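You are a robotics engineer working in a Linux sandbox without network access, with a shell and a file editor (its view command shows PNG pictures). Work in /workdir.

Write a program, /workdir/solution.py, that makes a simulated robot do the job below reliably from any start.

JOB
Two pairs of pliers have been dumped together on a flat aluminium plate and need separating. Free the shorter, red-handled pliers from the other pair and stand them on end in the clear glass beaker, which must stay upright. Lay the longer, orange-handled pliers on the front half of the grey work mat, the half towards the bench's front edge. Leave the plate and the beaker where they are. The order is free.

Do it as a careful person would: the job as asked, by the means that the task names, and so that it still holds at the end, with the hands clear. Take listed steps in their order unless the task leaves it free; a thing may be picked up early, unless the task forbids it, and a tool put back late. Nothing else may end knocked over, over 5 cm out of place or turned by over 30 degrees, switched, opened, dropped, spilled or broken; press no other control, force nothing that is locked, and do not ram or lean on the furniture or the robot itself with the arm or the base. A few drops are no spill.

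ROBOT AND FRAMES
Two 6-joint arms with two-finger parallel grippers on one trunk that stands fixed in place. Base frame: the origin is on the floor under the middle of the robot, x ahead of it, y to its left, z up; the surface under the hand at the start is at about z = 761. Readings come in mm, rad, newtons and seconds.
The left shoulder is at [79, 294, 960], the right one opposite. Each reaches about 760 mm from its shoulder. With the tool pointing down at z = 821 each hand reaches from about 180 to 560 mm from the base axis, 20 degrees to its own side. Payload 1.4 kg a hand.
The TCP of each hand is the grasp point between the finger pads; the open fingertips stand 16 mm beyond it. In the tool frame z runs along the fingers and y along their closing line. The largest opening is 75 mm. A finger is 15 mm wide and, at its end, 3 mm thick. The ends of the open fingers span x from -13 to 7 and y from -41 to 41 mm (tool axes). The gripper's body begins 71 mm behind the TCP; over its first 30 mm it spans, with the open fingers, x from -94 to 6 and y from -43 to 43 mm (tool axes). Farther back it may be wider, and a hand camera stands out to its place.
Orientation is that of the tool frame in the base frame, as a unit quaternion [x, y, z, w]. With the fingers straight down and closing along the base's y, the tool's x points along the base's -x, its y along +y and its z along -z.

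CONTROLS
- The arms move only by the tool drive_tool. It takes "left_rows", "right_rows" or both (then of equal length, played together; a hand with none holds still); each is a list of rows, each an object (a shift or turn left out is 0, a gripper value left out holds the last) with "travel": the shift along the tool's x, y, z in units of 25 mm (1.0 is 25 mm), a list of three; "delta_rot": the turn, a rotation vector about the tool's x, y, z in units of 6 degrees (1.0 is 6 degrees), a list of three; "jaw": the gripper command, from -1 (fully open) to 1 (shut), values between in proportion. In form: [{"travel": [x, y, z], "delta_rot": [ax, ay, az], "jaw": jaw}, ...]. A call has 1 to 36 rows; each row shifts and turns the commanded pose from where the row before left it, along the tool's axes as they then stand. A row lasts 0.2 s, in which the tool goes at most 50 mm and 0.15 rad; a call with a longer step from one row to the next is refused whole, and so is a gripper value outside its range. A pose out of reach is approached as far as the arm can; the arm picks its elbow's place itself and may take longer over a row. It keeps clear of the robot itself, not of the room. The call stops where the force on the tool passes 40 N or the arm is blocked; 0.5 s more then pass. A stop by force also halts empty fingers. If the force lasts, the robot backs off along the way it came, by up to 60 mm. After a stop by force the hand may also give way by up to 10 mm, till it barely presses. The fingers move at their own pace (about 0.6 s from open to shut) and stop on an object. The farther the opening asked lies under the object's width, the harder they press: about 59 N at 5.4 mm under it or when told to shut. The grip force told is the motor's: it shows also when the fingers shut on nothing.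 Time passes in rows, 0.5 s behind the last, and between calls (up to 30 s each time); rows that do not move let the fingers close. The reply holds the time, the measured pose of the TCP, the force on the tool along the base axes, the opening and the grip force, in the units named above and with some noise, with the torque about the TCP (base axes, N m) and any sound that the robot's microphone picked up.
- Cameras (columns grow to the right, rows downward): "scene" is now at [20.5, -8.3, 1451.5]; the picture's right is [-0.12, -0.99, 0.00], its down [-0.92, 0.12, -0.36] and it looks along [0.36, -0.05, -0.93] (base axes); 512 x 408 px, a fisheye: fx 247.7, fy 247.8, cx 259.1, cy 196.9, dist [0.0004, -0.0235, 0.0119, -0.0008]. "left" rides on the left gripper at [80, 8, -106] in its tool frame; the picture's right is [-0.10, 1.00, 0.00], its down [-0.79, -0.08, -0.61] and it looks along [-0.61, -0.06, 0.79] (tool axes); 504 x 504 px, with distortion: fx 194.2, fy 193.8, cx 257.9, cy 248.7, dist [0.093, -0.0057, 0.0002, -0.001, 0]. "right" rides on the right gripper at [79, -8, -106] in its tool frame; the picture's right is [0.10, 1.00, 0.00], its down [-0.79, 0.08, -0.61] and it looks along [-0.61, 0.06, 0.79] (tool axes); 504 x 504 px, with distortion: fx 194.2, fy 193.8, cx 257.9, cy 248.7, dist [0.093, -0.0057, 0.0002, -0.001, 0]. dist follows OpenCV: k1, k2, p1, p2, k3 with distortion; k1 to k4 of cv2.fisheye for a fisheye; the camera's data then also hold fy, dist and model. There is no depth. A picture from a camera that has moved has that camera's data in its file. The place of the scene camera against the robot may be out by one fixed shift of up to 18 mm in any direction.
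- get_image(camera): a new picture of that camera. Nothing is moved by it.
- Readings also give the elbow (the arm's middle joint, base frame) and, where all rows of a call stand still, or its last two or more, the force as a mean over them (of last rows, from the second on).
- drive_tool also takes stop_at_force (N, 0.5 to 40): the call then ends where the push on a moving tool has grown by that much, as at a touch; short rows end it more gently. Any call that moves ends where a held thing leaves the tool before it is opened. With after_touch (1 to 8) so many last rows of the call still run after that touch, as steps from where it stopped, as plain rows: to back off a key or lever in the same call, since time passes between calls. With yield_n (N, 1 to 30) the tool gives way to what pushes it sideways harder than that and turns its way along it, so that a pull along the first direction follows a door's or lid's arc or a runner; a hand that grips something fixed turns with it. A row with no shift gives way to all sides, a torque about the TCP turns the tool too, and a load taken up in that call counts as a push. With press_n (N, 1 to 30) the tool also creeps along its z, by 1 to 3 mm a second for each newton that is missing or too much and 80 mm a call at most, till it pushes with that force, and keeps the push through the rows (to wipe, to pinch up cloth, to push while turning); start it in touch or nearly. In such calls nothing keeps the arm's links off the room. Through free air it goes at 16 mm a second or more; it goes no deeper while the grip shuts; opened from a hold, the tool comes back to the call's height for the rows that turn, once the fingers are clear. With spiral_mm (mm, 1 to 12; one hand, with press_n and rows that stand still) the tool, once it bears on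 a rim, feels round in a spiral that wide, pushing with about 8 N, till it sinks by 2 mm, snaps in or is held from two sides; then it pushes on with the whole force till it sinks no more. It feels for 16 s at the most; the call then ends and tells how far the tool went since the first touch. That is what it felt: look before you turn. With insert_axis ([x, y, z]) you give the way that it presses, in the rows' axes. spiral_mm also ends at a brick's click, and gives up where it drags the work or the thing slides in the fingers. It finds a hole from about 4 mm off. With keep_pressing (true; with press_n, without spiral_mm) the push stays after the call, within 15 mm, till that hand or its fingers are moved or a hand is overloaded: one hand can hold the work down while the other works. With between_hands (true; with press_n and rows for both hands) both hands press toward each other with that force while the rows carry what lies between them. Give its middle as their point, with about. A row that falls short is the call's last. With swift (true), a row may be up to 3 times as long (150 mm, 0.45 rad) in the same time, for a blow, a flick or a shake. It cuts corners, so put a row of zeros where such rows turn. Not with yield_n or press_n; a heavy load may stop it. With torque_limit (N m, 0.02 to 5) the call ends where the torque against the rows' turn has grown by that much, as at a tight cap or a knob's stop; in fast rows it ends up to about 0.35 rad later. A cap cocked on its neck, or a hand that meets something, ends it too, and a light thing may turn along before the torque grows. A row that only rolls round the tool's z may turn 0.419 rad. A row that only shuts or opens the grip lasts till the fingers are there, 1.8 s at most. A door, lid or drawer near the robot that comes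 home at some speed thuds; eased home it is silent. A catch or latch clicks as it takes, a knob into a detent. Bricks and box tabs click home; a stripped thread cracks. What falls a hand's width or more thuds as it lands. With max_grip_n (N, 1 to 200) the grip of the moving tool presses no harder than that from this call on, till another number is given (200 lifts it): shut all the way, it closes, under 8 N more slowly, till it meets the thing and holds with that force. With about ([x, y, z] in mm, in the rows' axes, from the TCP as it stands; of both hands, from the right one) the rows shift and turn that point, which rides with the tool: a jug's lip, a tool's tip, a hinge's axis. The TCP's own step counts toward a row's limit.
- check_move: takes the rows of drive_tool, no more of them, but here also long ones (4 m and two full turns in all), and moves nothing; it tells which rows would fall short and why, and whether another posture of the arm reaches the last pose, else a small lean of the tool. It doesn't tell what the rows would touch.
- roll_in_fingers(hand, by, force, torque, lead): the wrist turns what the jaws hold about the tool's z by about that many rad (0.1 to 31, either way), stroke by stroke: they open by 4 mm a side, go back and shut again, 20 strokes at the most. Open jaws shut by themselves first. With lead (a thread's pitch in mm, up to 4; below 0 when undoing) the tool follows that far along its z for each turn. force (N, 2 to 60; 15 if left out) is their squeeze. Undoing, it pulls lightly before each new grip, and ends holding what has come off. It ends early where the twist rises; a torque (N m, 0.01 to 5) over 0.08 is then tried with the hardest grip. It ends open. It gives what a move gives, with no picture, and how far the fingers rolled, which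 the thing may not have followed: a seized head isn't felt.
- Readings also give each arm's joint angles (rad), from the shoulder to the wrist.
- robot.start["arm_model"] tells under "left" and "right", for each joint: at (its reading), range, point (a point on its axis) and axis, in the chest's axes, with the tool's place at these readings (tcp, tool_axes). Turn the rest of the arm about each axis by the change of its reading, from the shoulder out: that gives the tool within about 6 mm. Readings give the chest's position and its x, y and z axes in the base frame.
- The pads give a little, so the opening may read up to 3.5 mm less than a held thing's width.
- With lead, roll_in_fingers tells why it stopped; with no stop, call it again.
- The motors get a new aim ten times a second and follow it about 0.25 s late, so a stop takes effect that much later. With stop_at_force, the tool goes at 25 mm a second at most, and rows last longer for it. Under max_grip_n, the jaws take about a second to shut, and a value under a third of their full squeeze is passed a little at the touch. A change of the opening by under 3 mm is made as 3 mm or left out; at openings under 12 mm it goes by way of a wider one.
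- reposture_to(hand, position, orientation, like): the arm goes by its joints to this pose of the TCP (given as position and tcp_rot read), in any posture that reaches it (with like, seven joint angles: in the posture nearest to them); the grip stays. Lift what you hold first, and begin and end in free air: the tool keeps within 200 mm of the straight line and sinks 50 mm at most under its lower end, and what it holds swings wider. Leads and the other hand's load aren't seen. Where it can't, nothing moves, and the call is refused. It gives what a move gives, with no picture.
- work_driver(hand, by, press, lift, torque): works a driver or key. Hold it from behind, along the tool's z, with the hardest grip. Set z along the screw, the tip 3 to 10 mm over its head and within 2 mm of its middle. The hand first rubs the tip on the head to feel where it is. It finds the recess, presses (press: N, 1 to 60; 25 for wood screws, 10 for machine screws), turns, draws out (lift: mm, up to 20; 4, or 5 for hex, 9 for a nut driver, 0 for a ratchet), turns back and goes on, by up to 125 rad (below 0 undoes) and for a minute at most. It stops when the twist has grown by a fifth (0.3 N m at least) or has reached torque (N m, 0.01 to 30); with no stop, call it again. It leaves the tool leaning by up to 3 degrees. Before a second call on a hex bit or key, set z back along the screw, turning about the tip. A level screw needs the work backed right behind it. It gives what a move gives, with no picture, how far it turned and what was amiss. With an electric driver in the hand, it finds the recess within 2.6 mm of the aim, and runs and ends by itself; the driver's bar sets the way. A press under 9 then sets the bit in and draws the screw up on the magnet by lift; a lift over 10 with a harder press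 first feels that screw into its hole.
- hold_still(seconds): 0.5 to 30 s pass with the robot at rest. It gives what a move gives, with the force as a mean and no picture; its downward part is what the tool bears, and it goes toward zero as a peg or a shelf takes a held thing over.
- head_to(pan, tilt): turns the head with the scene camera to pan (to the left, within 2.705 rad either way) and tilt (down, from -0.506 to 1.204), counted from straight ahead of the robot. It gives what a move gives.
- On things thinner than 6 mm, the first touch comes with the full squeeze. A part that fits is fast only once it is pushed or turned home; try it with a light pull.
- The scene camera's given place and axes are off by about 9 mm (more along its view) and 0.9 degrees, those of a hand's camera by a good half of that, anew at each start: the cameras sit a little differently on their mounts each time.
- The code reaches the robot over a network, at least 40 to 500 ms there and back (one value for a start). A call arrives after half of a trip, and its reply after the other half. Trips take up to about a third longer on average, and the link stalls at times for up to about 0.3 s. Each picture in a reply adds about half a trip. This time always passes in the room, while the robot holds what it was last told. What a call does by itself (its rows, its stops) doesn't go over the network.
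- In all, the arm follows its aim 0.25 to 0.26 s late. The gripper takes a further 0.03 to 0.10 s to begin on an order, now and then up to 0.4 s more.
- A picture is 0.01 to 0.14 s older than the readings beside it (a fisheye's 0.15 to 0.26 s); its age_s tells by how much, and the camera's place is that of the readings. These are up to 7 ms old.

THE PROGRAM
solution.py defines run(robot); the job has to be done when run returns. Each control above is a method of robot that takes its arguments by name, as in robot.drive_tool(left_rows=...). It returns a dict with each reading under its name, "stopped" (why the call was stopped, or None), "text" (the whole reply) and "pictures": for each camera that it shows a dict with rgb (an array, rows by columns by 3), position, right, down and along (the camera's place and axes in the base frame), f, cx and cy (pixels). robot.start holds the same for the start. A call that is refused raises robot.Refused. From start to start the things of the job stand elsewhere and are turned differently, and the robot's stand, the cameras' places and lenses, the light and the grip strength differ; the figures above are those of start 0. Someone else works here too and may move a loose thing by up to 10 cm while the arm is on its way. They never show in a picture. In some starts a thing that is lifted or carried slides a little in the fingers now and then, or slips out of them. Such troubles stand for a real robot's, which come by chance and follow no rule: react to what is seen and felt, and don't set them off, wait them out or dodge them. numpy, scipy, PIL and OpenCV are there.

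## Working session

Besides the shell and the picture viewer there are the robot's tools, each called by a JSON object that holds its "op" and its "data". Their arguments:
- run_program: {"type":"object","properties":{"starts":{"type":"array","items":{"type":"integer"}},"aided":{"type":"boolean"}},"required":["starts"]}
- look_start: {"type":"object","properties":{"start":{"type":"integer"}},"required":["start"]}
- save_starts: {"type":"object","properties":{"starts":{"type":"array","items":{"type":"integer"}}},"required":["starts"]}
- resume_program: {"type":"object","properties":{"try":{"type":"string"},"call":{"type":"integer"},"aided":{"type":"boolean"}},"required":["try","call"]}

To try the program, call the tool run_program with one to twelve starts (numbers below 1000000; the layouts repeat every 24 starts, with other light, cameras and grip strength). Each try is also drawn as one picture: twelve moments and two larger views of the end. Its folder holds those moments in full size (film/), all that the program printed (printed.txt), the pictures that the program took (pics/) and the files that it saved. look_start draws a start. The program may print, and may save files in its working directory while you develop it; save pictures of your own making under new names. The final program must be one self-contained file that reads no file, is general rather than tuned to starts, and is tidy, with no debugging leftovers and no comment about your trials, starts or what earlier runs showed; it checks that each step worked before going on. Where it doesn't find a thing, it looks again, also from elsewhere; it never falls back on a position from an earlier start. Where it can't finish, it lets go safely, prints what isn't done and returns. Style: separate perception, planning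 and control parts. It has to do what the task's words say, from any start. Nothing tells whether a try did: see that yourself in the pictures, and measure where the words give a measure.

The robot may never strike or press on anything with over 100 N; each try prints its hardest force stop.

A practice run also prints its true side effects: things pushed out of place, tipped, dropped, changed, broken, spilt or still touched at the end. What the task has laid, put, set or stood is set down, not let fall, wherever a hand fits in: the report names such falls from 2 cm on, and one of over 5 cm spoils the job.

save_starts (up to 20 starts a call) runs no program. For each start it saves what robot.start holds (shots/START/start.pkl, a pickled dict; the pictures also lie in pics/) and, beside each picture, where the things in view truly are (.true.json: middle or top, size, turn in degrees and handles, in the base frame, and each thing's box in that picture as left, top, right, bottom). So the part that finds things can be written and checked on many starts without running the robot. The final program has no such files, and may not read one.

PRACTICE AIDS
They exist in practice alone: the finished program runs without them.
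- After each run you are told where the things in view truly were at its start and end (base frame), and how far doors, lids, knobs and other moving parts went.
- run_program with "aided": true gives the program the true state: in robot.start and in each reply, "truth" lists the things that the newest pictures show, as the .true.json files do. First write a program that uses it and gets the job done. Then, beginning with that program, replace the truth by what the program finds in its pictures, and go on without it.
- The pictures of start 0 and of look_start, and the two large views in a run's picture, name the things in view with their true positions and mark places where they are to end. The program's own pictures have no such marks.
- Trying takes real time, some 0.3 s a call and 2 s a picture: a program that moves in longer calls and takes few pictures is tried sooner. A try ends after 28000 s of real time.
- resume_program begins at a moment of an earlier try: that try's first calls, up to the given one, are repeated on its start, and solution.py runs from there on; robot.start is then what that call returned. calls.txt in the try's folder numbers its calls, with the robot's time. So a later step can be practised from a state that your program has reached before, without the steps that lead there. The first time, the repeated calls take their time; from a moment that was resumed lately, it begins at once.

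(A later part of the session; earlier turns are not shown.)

```bash
cd /workdir; cat src/p2_planning.py
```

```text
# ============================================================================
# Planning
# ============================================================================

GRIP_DEPTH = {"handles": 7.5, "joint": 6.0, "head": 6.0}  # of the fingertips under the pair's middle
HOVER = 100.0        # height over a thing from which the hand first looks at it
SKIM = 20.0          # height at which the fingers clear a pair that lies flat
WIDE_SPLAY = 4 * DEG  # handles that are splayed further are shut before they are gripped
FAIR = 0.2           # a rating that will do

# Where along a pair it may be gripped, and by how many degrees the fingers' slanted back
# edges may be tipped toward it; each with the best rating that such a grip can earn.
GRIP_PLACES = {
    (RED, "handles"): ((12, 2.0), (4, 0.9), (-6, 0.6), (30, 0.5), (-22, 0.4), (46, 0.3), (-36, 0.3)),
    (RED, "joint"): ((82, 0.6),),
    (RED, "head"): ((96, 0.9), (106, 0.5)),
    (ORANGE, "handles"): ((50, 2.0), (30, 0.95), (66, 0.9), (8, 0.6), (82, 0.3), (-15, 0.2)),
    (ORANGE, "head"): ((88, 0.9), (95, 0.6)),
}
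GRIP_TILTS = {
    RED: ((25, 2.0), (30, 2.0), (20, 0.95), (12, 0.9), (0, 0.9), (-10, 0.5), (-22, 0.3)),
    ORANGE: ((12, 2.0), (24, 2.0), (0, 0.9), (-10, 0.5), (-22, 0.3)),
}

# The parts by which a pair may be carried, and how firmly it hangs in the fingers by each.
FIRMNESS = {RED: {"handles": 1.0, "joint": 0.5, "head": 0.5}, ORANGE: {"handles": 1.0}}

# By how many degrees a pair may be set down with one handle first, and the best rating for that.
LAY_ROLLS = ((0, 2.0), (8, 0.95), (15, 0.85))

# Balls (x, y, z, radius) in the tool's axes that cover one finger and the gripper's body.
FINGER_BALLS = np.array([(0, 1, 12, 6), (-5, 6, -15, 10), (-5, 16, -50, 12),
                         (-40, 8, -25, 10), (-45, 14, -55, 12), (-85, 8, -62, 12)], float)
BODY_BALLS = np.array([(x, y, -85, 20) for x in (-12, -44, -76) for y in (-26, 26)]
                      + [(-44, 0, -120, 38), (-44, 0, -165, 40), (80, 0, -106, 28), (35, 0, -120, 22)])

# The robot's own beam and chest, each by the x of its front and the z of its top.
TRUNK = np.array([(165.0, 853.0), (70.0, 1000.0)])


def angle_about(axis, start, end):
    """The turn about an axis that brings one direction nearest to another."""
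    start, end = (v - (v @ axis)[..., None] * axis for v in (start, end))
    return np.arctan2(np.cross(start, end) @ axis, (start * end).sum(-1))


class Arm:
    """The kinematics of one arm, for many poses at a time."""

    JOINTS = [0, 1, 3, 4, 5, 6]
    HARMLESS = np.array([0, 0, 0, 0, 0, 0.08])  # by how much each joint may fall short

    def __init__(self, start, side):
        model = start["arm_model"][side]
        chest = frame(start["chest position"], np.transpose(start["chest axes"]))
        self.zero = np.array(model["at"])[self.JOINTS]
        self.low, self.high = np.array(model["range"])[self.JOINTS].T
        self.points = carry(chest, np.array(model["point"])[self.JOINTS])
        self.axes = unit(np.array(model["axis"])[self.JOINTS] @ chest[:3, :3].T)
        self.home = chest @ frame(model["tcp"], Rotation.from_matrix(
            np.transpose(model["tool_axes"])).as_matrix())
        self.wrist = self.points[5] + self.axes[5] * ((self.points[4] - self.points[5]) @ self.axes[5])

        # Balls that cover the forearm and the wrist's motor, and the joint that carries each.
        elbow, hinge = self.points[2:4]
        motor = self.wrist + 60 * unit(self.points[4] - self.wrist)
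        self.balls = np.vstack([np.linspace(elbow, hinge, 6), motor, motor + (hinge - self.wrist) * 0.6])
        self.radii = np.array([45, 42, 40, 40, 40, 45, 40, 34])
        self.carriers = [2] * 6 + [3] * 2

    def _swing(self, joint, angles):
        poses = np.tile(np.eye(4), (len(angles), 1, 1))
        poses[:, :3, :3] = Rotation.from_rotvec(angles[:, None] * self.axes[joint]).as_matrix()
        poses[:, :3, 3] = self.points[joint] - poses[:, :3, :3] @ self.points[joint]
        return poses

    def forward(self, joints):
        """The tool's poses, and the centres of the arm's balls."""
        swings = (self._swing(joint, angles) for joint, angles in enumerate((joints - self.zero).T))
        motions = list(itertools.accumulate(swings, np.matmul))
        centres = [motions[joint][:, :3, :3] @ ball + motions[joint][:, :3, 3]
                   for joint, ball in zip(self.carriers, self.balls)]
        return motions[-1] @ self.home, np.stack(centres, axis=1)

    def solve(self, poses):
        """The joint angles for tool poses, and how far they stay from the arm's limits."""
        base, pitch, yaw, roll = self.axes[[0, 1, 4, 5]]
        shoulder, elbow, hinge = self.points[1:4]
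        motion = poses @ inverse(self.home)
        wrist = motion[:, :3, :3] @ self.wrist + motion[:, :3, 3]
        pan = angle_about(base, self.wrist - self.points[0], wrist - self.points[0])
        motion = self._swing(0, -pan) @ motion

        pointing = motion[:, :3, :3] @ roll
        at_home = angle_about(yaw, pitch, roll)
        sway = np.sign(at_home) * np.arccos(np.clip(pointing @ pitch, -1, 1)) - at_home
        swayed = self._swing(4, sway)[:, :3, :3]
        dip = angle_about(pitch, swayed @ roll, pointing)
        dipped = self._swing(1, dip)[:, :3, :3]
        spin = angle_about(roll, yaw, np.swapaxes(dipped @ swayed, 1, 2) @ motion[:, :3, :3] @ yaw)

        goal = motion[:, :3, :3] @ self.wrist + motion[:, :3, 3] + dipped @ (hinge - self.wrist)
        upper, fore, span = (np.linalg.norm(np.cross(v, pitch), axis=-1)
                             for v in (elbow - shoulder, hinge - elbow, goal - shoulder))
        bend = np.arccos(np.clip((span ** 2 - upper ** 2 - fore ** 2) / (2 * upper * fore), -1, 1))
        at_home = angle_about(pitch, elbow - shoulder, hinge - elbow)
        flex = np.sign(at_home) * bend - at_home
        flexed = self._swing(2, flex)[:, :3, :3] @ (hinge - elbow) + elbow
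        lift = angle_about(pitch, flexed - shoulder, goal - shoulder)

        signs = np.sign(self.axes[1:4] @ pitch)
        joints = self.zero + np.column_stack(
            [pan, signs[0] * lift, signs[1] * flex, signs[2] * (dip - lift - flex), sway, spin])
        middle = (self.low + self.high) / 2
        joints = middle + (joints - middle + np.pi) % (2 * np.pi) - np.pi
        margin = (np.minimum(joints - self.low, self.high - joints) + self.HARMLESS).min(1)
        return joints, np.minimum(margin, (bend - 0.25) / 2)

    def within_limits(self, poses):
        """The nearest poses that the joints allow, keeping the place rather than the turn."""
        allowed = np.array(poses)
        for _ in range(2):
            allowed[:, :3, 3] = np.array(poses)[:, :3, 3]
            joints = self.solve(allowed)[0]
            limited = np.clip(joints, self.low + 0.035, self.high - 0.035)
            beyond = (limited != joints).any(1)
            allowed[beyond] = self.forward(limited)[0][beyond]
        return allowed


def grips_on(pair, part):
    """Poses of the tool on a pair, each with the best rating that it can earn.

    The fingers lie square on the handles, but stay level on the narrow parts. With facing 1
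    the hand's camera is on the side of the head, with -1 on that of the handles; only from
    there does it see the handles while the fingers are over the narrow parts.
    """
    facings = (1, -1) if part == "handles" else (-1,)
    for (place, by_place), facing, (tilt, by_tilt) in itertools.product(
            GRIP_PLACES[pair.shape, part], facings, GRIP_TILTS[pair.shape]):
        seat = frame((place, 0, 0))
        if part != "handles":
            seat = inverse(pair.pose) @ level_frame(*carry(pair.pose, (place, 0, 0)), yaw_of(pair.pose))
        pose = frame(turn=np.diag([facing, -facing, -1.0])) @ frame(turn=(0, tilt * DEG, 0))
        ends = carry(pose, FINGER_END)
        shift = (-ends[:, 0].mean(), 0, -GRIP_DEPTH[part] - ends[:, 2].min())
        yield seat @ shifted(pose, shift), min(by_place, by_tilt)


def rods_beside(pairs, tool):
    """Where points of these pairs lie on the closing line, and how deep inside a finger's outline."""
    rods = np.vstack([np.empty((0, 3))] + [pair.points(pair.shape.rods) for pair in pairs])
    x, y, z = carry(inverse(tool), rods).T
    (front, _, end), (back, _, _) = FINGER_END
    return y, np.min([front - x, end - z, (x - back + end - z) / np.sqrt(2)], axis=0)


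def finger_places(pair, others, tool, width):
    """Rating, opening and sideways shift with which the fingers best get down beside a width.

    Another pair must not be caught as they shut, be it by one finger deep beside it or by
    both. Where it lies deep it is better missed, but a finger that lands on it is low enough.
    """
    out = width / 2 + np.arange(2, 24, 0.5)
    own, own_depth = rods_beside([pair], tool)
    other, depth = rods_beside(others, tool)
    ratings, swept = [], []
    for side in (1, -1):
        met = (side * np.r_[own[own_depth > -8], other[depth > least]] for least in (-8, 0))
        clear, landing = (np.abs(rods - out[:, None]).min(1, initial=30)
                          - Pliers.HALF_THICKNESS - FINGER_THICKNESS / 2 for rods in met)
        ratings.append(np.maximum(soft_cap((clear - 1) / 3), 0.4 * soft_cap((landing - 1) / 3)))
        in_the_way = (side * other > width / 2 - 5) & (side * other < out[:, None])
        swept.append(np.where(in_the_way, depth, -20).max(1, initial=-20))
    free = (np.maximum.outer(*swept) < 3.5) * np.interp(np.minimum.outer(*swept), [-7, -3], [1, 0.1])
    openings, shifts = out[:, None] + out - FINGER_THICKNESS, (out[:, None] - out) / 2
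    fitting = (openings <= min(width + 30, FULL_OPENING)) & (np.abs(shifts) <= 9)
    rating = np.minimum.outer(*ratings) * free * fitting
    best = np.unravel_index(np.argmax(rating - 0.001 * np.abs(shifts)), rating.shape)
    return rating[best], openings[best], shifts[best]


def held_width(load):
    """The width of what lies between the fingers."""
    return load.shape.width(inverse(load.pose)[0, 3], load.splay)


def centred(load):
    """A load as it sits once the fingers have shut on it."""
    middle = carry(load.pose, (inverse(load.pose)[0, 3], 0, 0))
    return Placed(load.shape, shifted(load.pose, (0, -middle[1], 0)))


def upright_dip(load):
    """How far the fingers point down while the red pliers in them hang head down."""
    return np.arcsin(load.pose[2, 0])


def at_beaker(mouth, load, shift, dip=None):
    """The tool's pose with the red pliers' tip at a shift from the beaker's mouth.

    The mouth's x points away from the hand. A dip turns the hand's camera toward the rim.
    """
    lean = 0 if dip is None else dip - upright_dip(load)
    swing = frame(RED.tip * UP, (0, lean, 0)) @ frame(-RED.tip * UP)
    return mouth @ frame(shift) @ swing @ head_down(0) @ inverse(load.pose)


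def first_look(mouth, load, side=0):
    """Where the hand first looks past the red pliers at the rim, straight on or from a side."""
    return at_beaker(mouth, load, (-50 - 15 * abs(side), 45 * side, 42), 37 * DEG)


def last_look(mouth, load, side=0):
    """Where it looks again before they go in."""
    return at_beaker(mouth, load, (-40 - 5 * abs(side), 22 * side, 22 + 5 * abs(side)), 30 * DEG)


def park_pose(side):
    """Where a hand is out of the scene camera's way."""
    sign = 1 if side == "left" else -1
    return level_frame(255, sign * 410, 1035, sign * 225 * DEG) @ frame(turn=(np.pi, 0, 0))


def staged(poses):
    """Where the hand waits before it comes in low, from the robot's side, to lay a thing down."""
    return shifted(poses, (-45, 0, 55))


def on_front_half(pair, mat):
    x, y, _ = carry(inverse(mat), pair.footprint).T
    return x.min() > -MAT_SIZE[0] / 2 - 6 and x.max() < 6 and np.abs(y).max() < MAT_SIZE[1] / 2


def piled(scene):
    """Whether the red pliers lie on the orange ones."""
    return len(scene.lying) == 2 and over(scene.lying[ORANGE], scene.lying[RED])[1::3].any()


def over_pile(scene, tool):
    """Whether the fingers, at this pose, have the lower pair of a pile under them."""
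    return piled(scene) and cKDTree(scene.lying[ORANGE].footprint).query(tool[:3, 3])[0] < 55


def astride(pair, scene):
    """Whether the beaker stands between a pair's handles, so that they must not be shut."""
    if scene.rim is None:
        return False
    x, y, _ = carry(inverse(pair.pose), scene.rim[:3, 3])
    return pair.shape.end - RIM_RADIUS < x < pair.shape.collar and abs(y) < 20


def resting_height(pair, scene):
    """The height of a pair's middle if it lies flat on one surface, else None."""
    ground = ground_under(pair, scene.plate)
    propped = abs(pair.pose[2, 0]) > np.sin(8 * DEG)
    if propped or piled(scene) or np.mean(ground == np.median(ground)) < 0.8:
        return None
    return np.median(ground) + 7.5


def among_things(pair, scene):
    """Whether a pair lies so close to other things that it may be propped up on one."""
    feet = scene.clutter[np.abs(scene.clutter[:, 2] - BENCH_Z - 12) < 5]
    return cKDTree(feet[:, :2]).query(pair.footprint[:, :2])[0].min() < 40


def hand_balls(opening=FULL_OPENING):
    finger = FINGER_BALLS + (0, opening / 2, 0, 0)
    return np.vstack([finger, finger * (1, -1, 1, 1), BODY_BALLS])


def load_balls(load):
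    return np.column_stack([load.footprint, np.full(len(load.footprint), 6)])


def soft_cap(rating):
    return np.minimum(rating, 0.9 + 0.1 * rating)


@dataclass
class Attempt:
    """What a step does, in which way, and at which pose of the pliers or the beaker."""

    kind: str
    way: object
    pose: np.ndarray


@dataclass
class Grip:
    """A hand's pose on a pair, and the opening with which it gets there."""

    hand: object
    attempt: Attempt
    pose: np.ndarray
    opening: float
    rating: float


class Planner:
    """Chooses grips, resting places and routes in one surveyed scene.

    Choices are rated by their tightest margin: 1 is comfortable, 0 is no margin at all.
    """

    def __init__(self, scene, hands, misses):
        self.scene, self.hands, self.misses = scene, hands, misses
        beaker = [] if scene.rim is None else [beaker_points(scene.rim, scene.red_stands)]
        self.without_beaker = cKDTree(scene.clutter)
        self.everything = cKDTree(np.vstack([scene.clutter] + beaker))
        self.round_load = {}  # the same with the other pair, for each pair that may be carried
        for pliers in (RED, ORANGE):
            others = [pair.footprint for pair in scene.lying.values() if pair.shape is not pliers]
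            self.round_load[pliers] = cKDTree(np.vstack([self.everything.data, *others]))
        self.known_spots = {}

    def trust(self, kind, way, poses, distance=15, angle=8 * DEG):
        """The best rating that is left to a step at each pose, given the like ones that have failed."""
        left = np.ones(len(poses))
        for miss in self.misses:
            alike = ((np.linalg.norm(poses[:, :3, 3] - miss.pose[:3, 3], axis=1) < distance)
                     & (poses[:, :3, 0] @ miss.pose[:3, 0] > np.cos(angle)) & (miss.kind == kind))
            left[alike] *= 0.4 if miss.way == way else 0.7
        return np.where(left < 1, left, 2.0)

    def room(self, hand, joints, balls, obstacles, floor=-np.inf):
        """The least free space round the arm's and the tool's balls, per set of joint angles."""
        poses, on_arm = hand.arm.forward(joints)
        centres = balls[:, :3] @ np.swapaxes(poses[:, :3, :3], 1, 2) + poses[:, None, :3, 3]
        centres = np.concatenate([centres, on_arm], axis=1)
        from_trunk = np.linalg.norm(np.maximum(centres[..., None, ::2] - TRUNK, 0), axis=-1).min(-1)
        centres = centres + hand.offset
        from_things = np.minimum(obstacles.query(centres, distance_upper_bound=85)[0], 85)
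        distance = np.min([from_trunk, from_things, centres[..., 2] - floor], axis=0)
        return (distance - np.r_[balls[:, 3], hand.arm.radii]).min(1)

    def rate(self, hand, stages, balls, obstacles, rating, bar):
        """Lower the ratings of choices by how well the hand takes up their poses in all stages."""
        rating = np.array(rating, float)
        for with_room in (False, True):
            for poses in stages:
                alive = np.flatnonzero(rating > bar)
                if not len(alive):
                    return rating
                joints, margin = hand.arm.solve(shifted(poses[alive], -hand.offset))
                if with_room:
                    share = (self.room(hand, joints, balls, obstacles) - 2) / 23
                else:
                    share = margin / 0.2
                rating[alive] = np.minimum(rating[alive], soft_cap(share))
        return rating

    def reach(self, hand, tools, opening, rating, bar=0.0):
        """The same for coming down from above to these poses with open fingers."""
        stages = [tools, shifted(tools, HOVER * UP)]
        return self.rate(hand, stages, hand_balls(opening), self.everything, rating, bar)

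    def route(self, hand, goal):
        """Poses, as the arm reads them, that lead to a goal clear of all things; or None."""
        arm = hand.arm
        ends = arm.solve(np.array([hand.reading, shifted(goal, -hand.offset)]))[0]
        ends = np.clip(ends, arm.low, arm.high)
        balls = hand_balls(hand.opening)
        if hand.load is not None:
            balls = np.vstack([balls, load_balls(hand.load)])
        share = np.linspace(0, 1, 31)

        def room(joints):
            return self.room(hand, joints, balls, self.everything, floor=PLATE_Z + 15)

        first, last = np.minimum(room(ends) - 3, 30)
        needed = np.interp(share, [0, 0.4, 0.6, 1], [first, 30, 30, last])
        scatter = np.random.default_rng(0).normal(size=(400, 6)) * np.linspace(0, 0.6, 400)[:, None]
        best, best_slack = None, -12
        for via in np.clip(ends.mean(0) + scatter, arm.low + 0.1, arm.high - 0.1):
            joints = np.clip(CubicSpline([0, 0.5, 1], [ends[0], via, ends[1]])(share), arm.low, arm.high)
            slack = (room(joints) - needed).min()
            if slack > best_slack:
                best, best_slack = joints, slack
            if slack >= 0:
                break
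        if best is None:
            return None
        return arm.forward(CubicSpline(share, best)(np.linspace(0, 1, 200)))[0]

    def stand(self, hand, load, bar=0.0):
        """Rating, and the beaker's mouth as turned for the hand."""
        if self.scene.rim is None:
            return 0.0, None
        azimuths = np.arange(-180, 180, 7.5) * DEG
        mouths = np.array([level_frame(*self.scene.rim[:3, 3], azimuth) for azimuth in azimuths])
        bottoms = at_beaker(mouths, load, -BEAKER_DEPTH * UP)
        over_rim = carry(bottoms[0], [*FINGER_END, (-45, 0, -17)])[:, 2].min() - RIM_Z
        ceiling = soft_cap(min((over_rim - 2) / 8, (upright_dip(load) - 0.1) / 0.2))
        stages = [bottoms, first_look(mouths, load), last_look(mouths, load),
                  at_beaker(mouths, load, 20 * UP), bottoms @ frame((0, 0, -60))]
        ratings = np.minimum(self.trust("stand", hand.side, mouths), ceiling)
        ratings = self.rate(hand, stages, hand_balls(), self.without_beaker, ratings, bar)
        return ratings.max(), mouths[ratings.argmax()]

    def spots(self, pliers, area, size, yaws, flat_things):
        """Poses of the pliers inside a rectangle, rated by their distance from edges and things."""
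        cell, border = 4.0, 8.0
        half = np.array(size) / 2 + border
        x, y = np.meshgrid(*(np.arange(-h, h + 1, cell) for h in half), indexing="ij")
        ground = carry(area, np.stack([x, y, 0 * x], -1))
        ground[..., 2] = BENCH_Z + 2
        things = cKDTree(np.vstack([self.round_load[pliers].data, *flat_things]))
        from_things = np.minimum(things.query(ground, distance_upper_bound=60)[0], 60)
        from_edges = np.minimum(half[0] - np.abs(x), half[1] - np.abs(y)) - border
        free = soft_cap(np.minimum((from_things - 3) / 13, (from_edges + 3) / 16))
        places = np.random.default_rng(0).permutation(np.column_stack([x[free > 0], y[free > 0]]))
        poses, ratings = [], []
        for yaw in np.asarray(yaws) * DEG:
            fitting, rating = places, np.full(len(places), 2.0)
            for point in carry(level_frame(0, 0, 0, yaw), pliers.footprint[::-1])[:, :2]:
                cells = (fitting + point + half).T / cell
                rating = np.minimum(rating, ndimage.map_coordinates(free, cells, order=1))
                fitting, rating = fitting[rating > 0.05], rating[rating > 0.05]
            for index in np.argsort(-np.minimum(rating, 1), kind="stable")[:150]:
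                poses.append(area @ level_frame(*fitting[index], Pliers.HALF_THICKNESS + 1, yaw))
                ratings.append(rating[index])
        return np.reshape(poses, (-1, 4, 4)), np.array(ratings)

    @cached_property
    def mat_spots(self):
        """Resting places for the orange pliers on the mat's front half."""
        front_half = self.scene.mat @ frame((-MAT_SIZE[0] / 4, 0, 0))
        return self.spots(ORANGE, front_half, (MAT_SIZE[0] / 2, MAT_SIZE[1] - 50), range(0, 360, 4), [])

    def bench_spots(self, pliers):
        """Places on the bench before the mat; best are those from which a hand can finish."""
        if pliers not in self.known_spots:
            plate = self.scene.plate
            scales = () if plate is None else np.linspace(0, 1, 12)
            covered = [carry(plate, PLATE.points * scale) for scale in scales]
            area = level_frame(340, -20, BENCH_Z)
            poses, ratings = self.spots(pliers, area, (240, 880), range(0, 360, 15), covered)
            grip = next(grips_on(Placed(pliers, frame()), "handles"))[0]
            load = Placed(pliers, inverse(grip))
            best = ratings / 10
            for hand in self.hands:
                untried = self.trust("handles", (hand.side, True), poses, 80, 40 * DEG)
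                onward = np.minimum(np.minimum(ratings, untried), self.finish(hand, load))
                best = np.maximum(best, self.reach(hand, poses @ grip, FULL_OPENING, onward))
            self.known_spots[pliers] = poses, best
        return self.known_spots[pliers]

    def lay(self, hand, load, spots, bar=0.0):
        """Rating and pose for setting the load down on the best of these resting places."""
        flat, ratings = spots
        ratings = np.minimum(ratings, self.trust("lay", hand.side, flat))
        best = (0.0, None)
        for roll, ceiling in LAY_ROLLS if len(flat) else ():
            toward_robot = Rotation.from_rotvec(np.outer(np.sign(flat[:, 0, 1]), (roll * DEG, 0, 0)))
            poses = shifted(flat, 22 * np.sin(roll * DEG) * UP)
            poses[:, :3, :3] = flat[:, :3, :3] @ toward_robot.as_matrix()
            tools = poses @ inverse(load.pose)
            stages = [tools, shifted(tools, SKIM * UP), staged(tools)]
            balls, obstacles = hand_balls(held_width(load) + 10), self.round_load[load.shape]
            rating = self.rate(hand, stages, balls, obstacles, np.minimum(ratings, ceiling), bar)
            if rating.max() > bar:
                best, bar = (rating.max(), poses[rating.argmax()]), rating.max() + 0.03
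        return best

    def finish(self, hand, load, bar=0.0):
        """The rating for bringing a load to where it belongs."""
        if load.shape is RED:
            return self.stand(hand, load, bar)[0]
        return self.lay(hand, load, self.mat_spots, bar)[0]

    def put_aside(self, hand, load, bar=0.0):
        """The rating for laying a load on the bench."""
        return self.lay(hand, load, self.bench_spots(load.shape), bar)[0]

    def best_grip(self, hands, pair, part, sequel=None):
        """The best grip on a part of a pair, or None; sequel(hand, load, bar) rates what follows."""
        others = [other for other in self.scene.lying.values() if other.shape is not pair.shape]
        best, bar = None, 0.03
        for grip, ceiling in grips_on(pair, part):
            load = pair.at(inverse(grip))
            play, opening, shift = finger_places(pair, others, pair.pose @ grip, held_width(load))
            grip = grip @ frame((0, shift, 0))
            for hand in hands:
                way = hand.side, grip[0, 0] > 0
                rating = np.minimum(self.trust(part, way, pair.pose[None]), min(ceiling, play))
                rating = self.reach(hand, pair.pose @ grip[None], opening, rating, bar)[0]
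                if sequel and rating > bar:
                    rating = min(rating, sequel(hand, centred(load), bar))
                if rating > bar:
                    best = Grip(hand, Attempt(part, way, pair.pose), grip, opening, rating)
                    bar = rating + 0.03
        return best

    def squeeze(self, hands, pair):
        """The best grip for just shutting a pair, or None."""
        grips = filter(None, [self.best_grip(hands, pair, part) for part in ("handles", "head")])
        return max(grips, key=lambda grip: grip.rating, default=None)

    def choose(self, hands, pair):
        """A grip that serves to the end, or else the best one for putting the pair aside."""
        def worth(grip):
            return grip.rating * FIRMNESS[pair.shape][grip.attempt.kind] if grip else 0

        if astride(pair, self.scene):
            return self.best_grip(hands, pair, "joint", self.put_aside)
        grips = [self.best_grip(hands, pair, "handles", self.finish)]
        if worth(grips[0]) < FAIR:
            grips += [self.best_grip(hands, pair, part, self.put_aside) for part in FIRMNESS[pair.shape]]
        return max(grips, key=worth)
```

```bash
cd /workdir; cat src/p3_control.py
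```

```text
# ============================================================================
# Control
# ============================================================================

FULL_SQUEEZE = 200   # lifts the gripper's limit
LIGHT_SQUEEZE = 18   # newtons; enough for a pair that hangs head down


class Setback(Exception):
    """A step did not work out; the job goes on from a new look at the bench."""


class Slip(Setback):
    """The load has left the fingers, which says nothing against the way that was chosen."""


class LooseGrip(Slip):
    """The load has rolled toward the fingertips and is about to leave them."""


class Hand:
    """One arm with its gripper and camera.

    `reading` is the tool's pose as the motors tell it, `aim` the pose that the
    arm was last told, and `pose` where the fingers are in the world.
    """

    # How far the aim may lie beyond a goal; this bounds the push on whatever is in the way.
    LEAD = (np.array([-14, -14, -13]), np.array([14, 14, 35]))
    LEAD_ANGLE = 4 * DEG

    def __init__(self, robot, side):
        self.robot, self.side = robot, side
        self.arm = Arm(robot.start, side)
        self.note(robot.start)
        self.aim, self.aim_in_doubt = self.reading, False
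        self.mount = inverse(self.reading) @ View(robot.start["pictures"][side]).pose
        self.offset = self.usual_offset = np.zeros(3)
        self.twist = np.eye(4)
        self.adrift = True  # from a long move till the next tie to the world
        self.finger_shifts = []
        self.load, self.load_seen = None, False
        self.firm_opening = 0.0  # the opening with which the load was taken up
        self.trail = []

    def note(self, reply):
        turn = Rotation.from_quat(reply[f"{self.side}_tcp_rot"]).as_matrix()
        self.reading = frame(reply[f"{self.side}_position"], turn)
        self.opening = reply[f"{self.side}_gripper_width"]
        self.joints = reply[f"{self.side}_joint angles"]
        self.support = reply[f"{self.side}_wrist_force"][2]

    @property
    def pose(self):
        return shifted(self.reading, self.offset) @ self.twist

    @property
    def lowest(self):
        """The height of the load's lowest point."""
        return carry(self.pose, self.load.footprint)[:, 2].min()

    def tie(self, view, seen, known):
        """Tie the hand and its picture to the world by a thing whose pose is known, if it is seen."""
        if seen is None:
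            return False
        correction = known @ inverse(seen.pose)
        pose = correction @ self.pose
        view.pose = correction @ view.pose
        self.offset = pose[:3, 3] - self.reading[:3, 3]
        self.twist = frame(turn=turn_between(self.reading, pose))
        self.adrift = False
        return True

    def look(self):
        """A picture in the world's axes, with the gripper left out."""
        view = View(self.robot.get_image(camera=self.side)["pictures"][self.side])
        self.reading = view.pose @ inverse(self.mount)
        if self.load is None and self.opening > FULL_OPENING - 2 and len(self.finger_shifts) < 5:
            match = find_fingers(view, self.reading, self.opening)
            if match:
                self.finger_shifts.append(carry(inverse(self.reading), match.pose[:3, 3]))
        shift = np.median(self.finger_shifts, axis=0) if self.finger_shifts else np.zeros(3)
        view.pose = self.pose @ frame(-shift) @ self.mount
        hide_gripper(view, self.pose, self.opening)
        return view

    def drive(self, rows, **options):
        reply = self.robot.drive_tool(**{f"{self.side}_rows": rows}, **options)
        self.note(reply)
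        fell_short = "out of reach" in reply["text"]
        if reply["stopped"] or fell_short:
            self.aim = self.reading
            self.aim_in_doubt |= fell_short
        self.check_load()
        if reply["stopped"] or fell_short:
            raise Setback(f"the {self.side} arm was stopped: {reply['stopped'] or 'out of reach'}")

    def follow(self, aims):
        """Take the tool through poses as the arm reads them, one a row."""
        aims = self.arm.within_limits(aims)
        for first in range(0, len(aims), 36):
            rows = []
            for aim in aims[first:first + 36]:
                rows.append({"travel": (carry(inverse(self.aim), aim[:3, 3]) / 25).tolist(),
                             "delta_rot": (turn_between(self.aim, aim) / (6 * DEG)).tolist()})
                self.aim = aim
            self.drive(rows)

    def renew_aim(self):
        """Tell the arm its aim outright after it has fallen short; this needs free air."""
        if self.aim_in_doubt:
            self.aim_in_doubt = False
            self.note(self.robot.reposture_to(
                hand=self.side, position=self.aim[:3, 3].tolist(), like=list(self.joints),
                orientation=Rotation.from_matrix(self.aim[:3, :3]).as_quat().tolist()))

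    def check_load(self):
        if self.load is not None and self.opening < 6:
            name, self.load = self.load.shape.cue, None
            raise Slip(f"the {name} pliers have slipped out of the fingers")

    def sweep(self, path):
        """Go along a dense path, starting and ending gently."""
        lengths = [max(distance / 30, angle / 0.1) for distance, angle in map(gap, path, path[1:])]
        along = np.r_[0, np.cumsum(lengths)]
        shares = np.linspace(0, 1, int(along[-1] * 1.3) + 3)[1:]
        shares = (shares + shares ** 2 * (3 - 2 * shares)) / 2
        aims, last = [], self.aim
        for index in np.minimum(np.searchsorted(along, shares * along[-1]), len(path) - 1):
            aims += list(line_between(last, path[index], 45, 0.14))
            last = path[index]
        self.twist, self.adrift, self.trail = np.eye(4), True, []
        self.follow(aims)

    def move(self, goal, tolerance=1.5, step=12.0):
        """Go straight to a pose in the world and make up for the soft joints; tells what is left."""
        wanted = shifted(goal @ inverse(self.twist), -self.offset)
        self.trail.append(self.pose)
        for _ in range(5):
            distance, angle = gap(self.reading, wanted)
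            if max(distance, angle / (0.7 * DEG)) < tolerance:
                break
            lead = np.clip(self.aim[:3, 3] - self.reading[:3, 3], *self.LEAD)
            turn = turn_between(self.reading, self.aim)
            turn = unit(turn) * min(np.linalg.norm(turn), self.LEAD_ANGLE)
            self.follow(line_between(self.aim, shifted(wanted @ frame(turn=turn), lead), step, 0.06))
        return gap(self.reading, wanted)[0]

    def retrace(self):
        """Go back the way that the hand has come since its last long move."""
        for pose in self.trail[::-1]:
            self.move(pose, 8)
        self.trail = []

    def touch_down(self, reach):
        """Sink in small steps till the load or the fingers are borne from below; tells if they are."""
        self.trail.append(self.pose)
        start = self.reading[2, 3]
        free_lag = min(start - self.aim[2, 3] + 18, 6)  # joint friction holds the arm up at first
        for _ in range(int(reach / 4) + 15):
            before = self.reading[2, 3]
            if start - before >= reach:
                break
            self.follow([shifted(self.aim, -4 * UP)])
            lag = self.reading[2, 3] - self.aim[2, 3]
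            if before - self.reading[2, 3] > 2.5:
                free_lag = lag
            if lag > free_lag + 9 or self.support > 20:
                self.follow([shifted(self.aim, 6 * UP)])
                return True
        return False

    def open(self, opening=FULL_OPENING):
        self.load = None
        if abs(self.opening - opening) > 2:
            self.drive([{"jaw": max(-1.0, 1 - 2 * opening / FULL_OPENING)}, {}])

    def shut(self, force=FULL_SQUEEZE):
        self.drive([{"jaw": 1.0}, {}, {}], max_grip_n=force)


class Job:
    """The job's steps; each checks its outcome and raises a Setback if that is amiss."""

    HEAD_POSES = ((0.0, 1.05), (-0.3, 1.15), (0.3, 0.95))
    ATTEMPTS = 25  # for each pair
    REGRIPS = 4    # how often the red pliers are laid down again because of a loose grip

    def __init__(self, robot):
        self.robot = robot
        self.hands = [Hand(robot, "left"), Hand(robot, "right")]
        self.scene = self.planner = self.last_rim = None
        self.source = None            # the hand's pose when it last took up a pair
        self.attempt = None           # the step that is under way
        self.misses = []              # the steps that have failed
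        self.squeezes = 0             # tries since the last pick to shut a pair that lies open
        self.regrips = 0
        self.orange_set_down = True   # false from its lift till it is laid down

    @property
    def holder(self):
        return next((hand for hand in self.hands if hand.load), None)

    # -- Looking ---------------------------------------------------------------

    def survey(self):
        """Take the arms out of the way and look at the bench, from elsewhere if need be."""
        for hand in self.hands:
            hand.retrace()
            if hand.load is not None:
                hand.shut()
            self.park(hand)
            hand.renew_aim()
            hand.offset = hand.usual_offset
        held = [hand.load.shape for hand in self.hands if hand.load]
        for pan, tilt in self.HEAD_POSES:
            self.robot.head_to(pan=pan, tilt=tilt)
            view = View(self.robot.get_image(camera="scene")["pictures"]["scene"])
            scene = read_scene(view, self.scene, self.last_rim)
            if scene is None:
                continue
            self.scene, self.planner = scene, Planner(scene, self.hands, self.misses)
            self.last_rim = self.last_rim if scene.rim is None else scene.rim
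            found = [*scene.lying, *held] + [RED] * scene.red_stands
            if scene.rim is not None and RED in found and ORANGE in found:
                return
        if self.scene is None:
            raise Setback("the mat is not to be seen")

    def look(self, hand):
        """A picture of the hand's camera; it also tells anew how a load sits in the fingers."""
        view = hand.look()
        if hand.load is not None:
            held = find_held(view, hand.pose, hand.load)
            hand.load_seen = held is not None
            if hand.load_seen:
                hand.load = held.at(inverse(hand.pose) @ held.pose)
            hide_pliers(view, hand.load.at(hand.pose @ hand.load.pose))
        return view

    def watch(self, hand, planned):
        """The same, but the load must still sit much as it did when its way was planned."""
        view = self.look(hand)
        distance, angle = gap(inverse(hand.load.pose), inverse(planned.pose))
        if distance > 15 or angle > 12 * DEG:
            raise Setback("the pliers have shifted in the fingers")
        return view

    def tie_to_plate(self, hand, view):
        """Only a plate that is close by fills enough of the picture to go by it alone."""
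        plate = self.scene.plate
        close = plate is not None and gap(hand.pose, plate)[0] < 210
        return close and hand.tie(view, find_plate(view, plate, hand.adrift), plate)

    def tie_to_ground(self, hand, view):
        spot = level_frame(*hand.pose[:2, 3], MAT_Z)
        return hand.tie(view, find_ground(view, self.scene, spot, hand.adrift), spot)

    def tie_to_rim(self, hand, view, reach):
        return hand.tie(view, find_rim(view, self.scene.rim, reach), self.scene.rim)

    def sight(self, hand, pair, first):
        """A lying pair as the hand's camera sees it, for the first time or once more."""
        view = self.look(hand)
        if not self.tie_to_plate(hand, view):
            self.tie_to_ground(hand, view)
        height, reach = resting_height(pair, self.scene), 40 if first else 15
        if height is None:
            seen = find_near(view, pair, reach, 10 if first else 5)
        else:
            level = pair.at(flattened(pair.pose, height))
            seen = find_near(view, level, reach, 1)
            if among_things(level, self.scene):
                seen = find_propped(view, level, reach, seen) or seen
        if seen is None or (not first and gap(seen.pose, pair.pose)[0] > 15):
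            raise Setback(f"the {pair.shape.cue} pliers are not where they were")
        self.scene.lying[pair.shape] = seen
        if first and piled(self.scene):
            hide_pliers(view, seen)
            under = self.scene.lying[ORANGE]
            self.scene.lying[ORANGE] = find_near(view, under, 8, 1) or under
        return seen

    # -- Moving ----------------------------------------------------------------

    def travel(self, hand, goal):
        path = self.planner.route(hand, goal)
        if path is None:
            raise Setback(f"the {hand.side} arm has no free way")
        hand.sweep(path)

    def park(self, hand):
        goal = shifted(park_pose(hand.side), hand.offset)
        if gap(hand.pose, goal)[0] < 50:
            return
        if self.planner is None:
            hand.sweep(line_between(hand.reading, goal, 5, 0.02))
        else:
            self.travel(hand, goal)

    # -- Steps -----------------------------------------------------------------

    def hover(self, pair, choose):
        """Bring a hand over a pair and settle on a grip, by choose(hands, pair), from what it sees."""
        hands, arrived = self.hands, False
        for _ in range(3):
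            grip = choose(hands, pair)
            if grip is None:
                raise Setback(f"no hand has a useful grip on the {pair.shape.cue} pliers")
            self.attempt = grip.attempt
            hand, above = grip.hand, shifted(pair.pose @ grip.pose, HOVER * UP)
            distance, angle = gap(hand.pose, above)
            if arrived and distance < 60 and angle < 35 * DEG:
                return pair, grip
            hand.open()
            self.travel(hand, above)
            pair = self.sight(hand, pair, first=True)
            for other in self.hands:
                if other is hand or not other.finger_shifts:
                    other.offset = other.usual_offset = hand.offset
            hands, arrived = [hand], True
        return pair, grip

    def enclose(self, pair, grip):
        """Shut the fingers on a lying pair; returns the pair in the tool's axes."""
        hand = grip.hand
        by_touch = not over_pile(self.scene, pair.pose @ grip.pose)
        hand.open(grip.opening)
        for height, tolerance in ((42, 2.5), (19, 1.5), (8 if by_touch else 4, 1.5)):
            hand.move(shifted(pair.pose @ grip.pose, height * UP), tolerance)
            pair = self.sight(hand, pair, first=False)
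        goal = pair.pose @ grip.pose
        hand.move(shifted(goal, 4 * by_touch * UP))
        if by_touch:
            hand.touch_down(10)
        if hand.pose[2, 3] - goal[2, 3] > (7 if by_touch else 5):
            raise Setback(f"the fingers do not get round the {pair.shape.cue} pliers")
        load = centred(pair.at(inverse(hand.pose) @ pair.pose))
        hand.shut()
        return load

    def close_up(self, pair):
        """Squeeze a pair that lies open, so that the fingers fit round more of it."""
        self.squeezes += 1
        pair, grip = self.hover(pair, self.planner.squeeze)
        self.enclose(pair, grip)
        grip.hand.open(grip.opening)

    def pick(self, pair):
        """Take up a lying pair with a grip that suits what follows."""
        self.squeezes = 0
        under = self.scene.lying[ORANGE] if piled(self.scene) else None
        pair, grip = self.hover(pair, self.planner.choose)
        hand, load = grip.hand, self.enclose(pair, grip)
        self.source, width = hand.pose, held_width(load)
        widest = width + (2.8 if under else 3.5)  # the lower pair of a pile is only a little wider
        for _ in range(6 if under else 0):  # a finger that has caught it too rides off it
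            if hand.opening > widest:
                hand.follow([shifted(hand.aim, 3 * UP)])
        if not width - 6.5 < hand.opening <= widest:
            hand.move(self.source, 3)
            hand.open(grip.opening)
            raise Setback(f"the fingers did not shut on the {pair.shape.cue} pliers alone")
        hand.load, hand.trail = load, []
        hand.firm_opening = min(hand.opening, width + 2)
        self.orange_set_down &= pair.shape is not ORANGE
        hand.follow(line_between(hand.aim, shifted(hand.aim, 42 * UP), 6, 1))
        hand.follow(line_between(hand.aim, shifted(hand.aim, (HOVER - 20) * UP), 15, 1))
        view = self.look(hand)
        if under and shows_behind(view, hand.pose, centred(under.at(inverse(self.source) @ under.pose))):
            self.put_back(hand)
            raise Setback("the orange pliers came along")
        self.tie_to_ground(hand, view)

    def put_back(self, hand):
        """Set the load down where it was taken from."""
        above = shifted(self.source, HOVER * UP)
        if gap(hand.pose, above)[0] > 60:
            self.travel(hand, above)
            self.tie_to_ground(hand, self.look(hand))
        hand.move(shifted(self.source, 15 * UP), 3)
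        hand.touch_down(30)
        hand.open()
        hand.move(above, 10)
        hand.trail = []

    def stand(self, hand):
        """Stand the red pliers head down in the beaker."""
        load = hand.load
        _, mouth = self.planner.stand(hand, load)
        self.attempt = Attempt("stand", hand.side, mouth)

        def check_grip():
            if hand.opening < hand.firm_opening - 2 and self.regrips < self.REGRIPS:
                raise LooseGrip("the red pliers have come loose in the fingers")

        def look():
            view = self.watch(hand, load)
            if not hand.load_seen:
                raise Setback("the pliers are not to be seen in the fingers")
            return view

        def find_beaker_from(viewpoint, tolerance, reach):
            """Tells by how far the hand was off."""
            offset = hand.offset
            for side in (0, 1, -1):
                check_grip()
                hand.move(viewpoint(mouth, hand.load, side), tolerance)
                if self.tie_to_rim(hand, look(), reach):
                    return np.linalg.norm(hand.offset - offset)
            raise Setback("the beaker is not where it was")

        def bring_tip_to(height, tolerance):
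            if hand.move(at_beaker(mouth, hand.load, height * UP), tolerance) > 10:
                raise Setback("the pliers do not go into the beaker")

        check_grip()
        self.travel(hand, shifted(first_look(mouth, load), 25 * UP - 15 * mouth[:3, 0]))
        find_beaker_from(first_look, 6, 40)
        if not any(find_beaker_from(last_look, 4, 18) < 13 for _ in range(3)):
            raise Setback("the beaker's place is in doubt")
        check_grip()
        bring_tip_to(20, 3)
        bring_tip_to(-18, 3)
        self.tie_to_rim(hand, look(), 9)
        bring_tip_to(-45, 2.5)
        look()
        hand.shut(LIGHT_SQUEEZE)  # twisting out of a hard grip, they would be flung against the glass
        try:
            bring_tip_to(-72, 2.5)
            borne = hand.touch_down(32)
            look()
            if not borne or hand.lowest > RIM_Z - BEAKER_DEPTH + 20:
                raise Setback("the pliers do not rest on the beaker's bottom")
        except Setback:
            slipped_in = hand.opening <= held_width(load) / 2  # the next survey has to confirm it
            if not slipped_in:
                raise
        hand.open()
        self.scene.red_stands = True
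        self.planner = Planner(self.scene, self.hands, self.misses)
        hand.trail = []
        hand.move(hand.pose @ frame((0, 0, -65)), 12)
        hand.move(shifted(hand.pose, 50 * UP), 12)
        hand.trail = []

    def lay(self, hand, spots):
        """Lay the held pliers flat on the best of these resting places."""
        load = hand.load
        _, spot = self.planner.lay(hand, load, spots)
        self.attempt = Attempt("lay", hand.side, spot)

        def look():
            self.tie_to_ground(hand, self.watch(hand, load))

        self.travel(hand, shifted(staged(spot @ inverse(load.pose)), 25 * UP))
        look()
        hand.move(staged(spot @ inverse(hand.load.pose)), 4)
        look()
        if hand.move(shifted(spot, SKIM * UP) @ inverse(hand.load.pose), 2.5) > 6:
            raise Setback("the hand is held up on its way")
        look()
        hand.move(shifted(spot, 14 * UP) @ inverse(hand.load.pose), 2)
        if not hand.touch_down(36):
            raise Setback("the pliers do not reach the surface")
        self.tie_to_ground(hand, self.look(hand))
        if hand.lowest > spot[2, 3] + 15:
            raise Setback("the pliers are held up above the surface")
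        tool = hand.pose
        self.orange_set_down |= hand.load.shape is ORANGE
        hand.open(hand.opening + 12)
        hand.move(shifted(tool, SKIM * UP), 5)
        hand.move(staged(tool), 10)
        hand.trail = []

    def put_aside(self, hand):
        """Lay the load on the bench for a fresh try at its handles, or else back where it was."""
        if self.planner.put_aside(hand, hand.load) > 0:
            self.lay(hand, self.planner.bench_spots(hand.load.shape))
            self.misses = [miss for miss in self.misses if miss.kind != "handles"]
        else:
            self.put_back(hand)

    def stand_or_regrip(self, hand):
        """Pliers that sit loosely are not taken over the glass, but laid down to be gripped anew."""
        try:
            self.stand(hand)
        except LooseGrip as setback:
            print(f"Setback: {setback}.")
            hand.retrace()
            self.put_aside(hand)
            self.regrips += 1

    # -- The whole job ---------------------------------------------------------

    def undone(self):
        """The pairs that are not yet where they belong."""
        scene, holder = self.scene, self.holder
        done = [RED] if scene and scene.red_stands else []
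        if scene and ORANGE in scene.lying and on_front_half(scene.lying[ORANGE], scene.mat):
            done.append(ORANGE)
        return [pliers for pliers in (RED, ORANGE)
                if pliers not in done or (holder and holder.load.shape is pliers)]

    def advance(self, pliers):
        """Bring a pair to its place, or at least to where it can be gripped better."""
        if pliers is RED and self.scene.rim is None:
            raise Setback("the beaker is not to be seen")
        if self.holder is None:
            pair = self.scene.lying.get(pliers)
            if pair is None:
                raise Setback(f"the {pliers.cue} pliers are not to be seen")
            hemmed_in = piled(self.scene) or astride(pair, self.scene)
            if pair.splay > WIDE_SPLAY and self.squeezes < 2 and not hemmed_in:
                return self.close_up(pair)
            self.pick(pair)
        elif pliers is RED and not self.holder.load_seen:
            return self.put_aside(self.holder)
        hand = self.holder
        if self.planner.finish(hand, hand.load) < 0.05:
            self.put_aside(hand)
        elif pliers is RED:
            self.stand_or_regrip(hand)
        else:
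            self.lay(hand, self.planner.mat_spots)

    def next_pair(self, attempts):
        """The pair to work on: the one in hand, else one that is worth a try and not lain on.

        Orange pliers that have fallen onto their place are taken up and laid down properly.
        """
        if self.holder:
            return self.holder.load.shape
        wanted = self.undone() + ([] if self.orange_set_down else [ORANGE])
        free = [pliers for pliers in wanted if pliers is RED or not piled(self.scene)]
        return next((pliers for pliers in free if attempts[pliers] < self.ATTEMPTS), None)

    def work(self):
        """Look, do the next step, and look again, till nothing is left that is worth a try."""
        attempts = {RED: 0, ORANGE: 0}
        for _ in range(3 * self.ATTEMPTS):
            self.attempt = None
            with self.guarded():
                self.survey()
                pliers = self.next_pair(attempts)
                if pliers is None:
                    return
                attempts[pliers] += 1
                if attempts[pliers] <= self.ATTEMPTS:
                    self.advance(pliers)
                else:
                    self.put_back(self.holder)

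    def let_go(self):
        """Set down straight below whatever could not even be put back."""
        hand = self.holder
        with self.guarded():
            if hand and hand.touch_down(hand.lowest - BENCH_Z + 30):
                hand.open()
                hand.retrace()

    @contextmanager
    def guarded(self):
        """Note a setback, so that the same step is not tried in the same way again."""
        try:
            yield
        except (Setback, self.robot.Refused) as setback:
            print(f"Setback: {setback}.")
            if self.attempt and not isinstance(setback, Slip):
                self.misses.append(self.attempt)


def run(robot):
    job = Job(robot)
    job.work()
    job.let_go()
    wanted = {RED: "the red pliers do not stand in the beaker",
              ORANGE: "the orange pliers do not lie on the mat's front half"}
    for pliers in job.undone():
        print(f"Not done: {wanted[pliers]}.")
```

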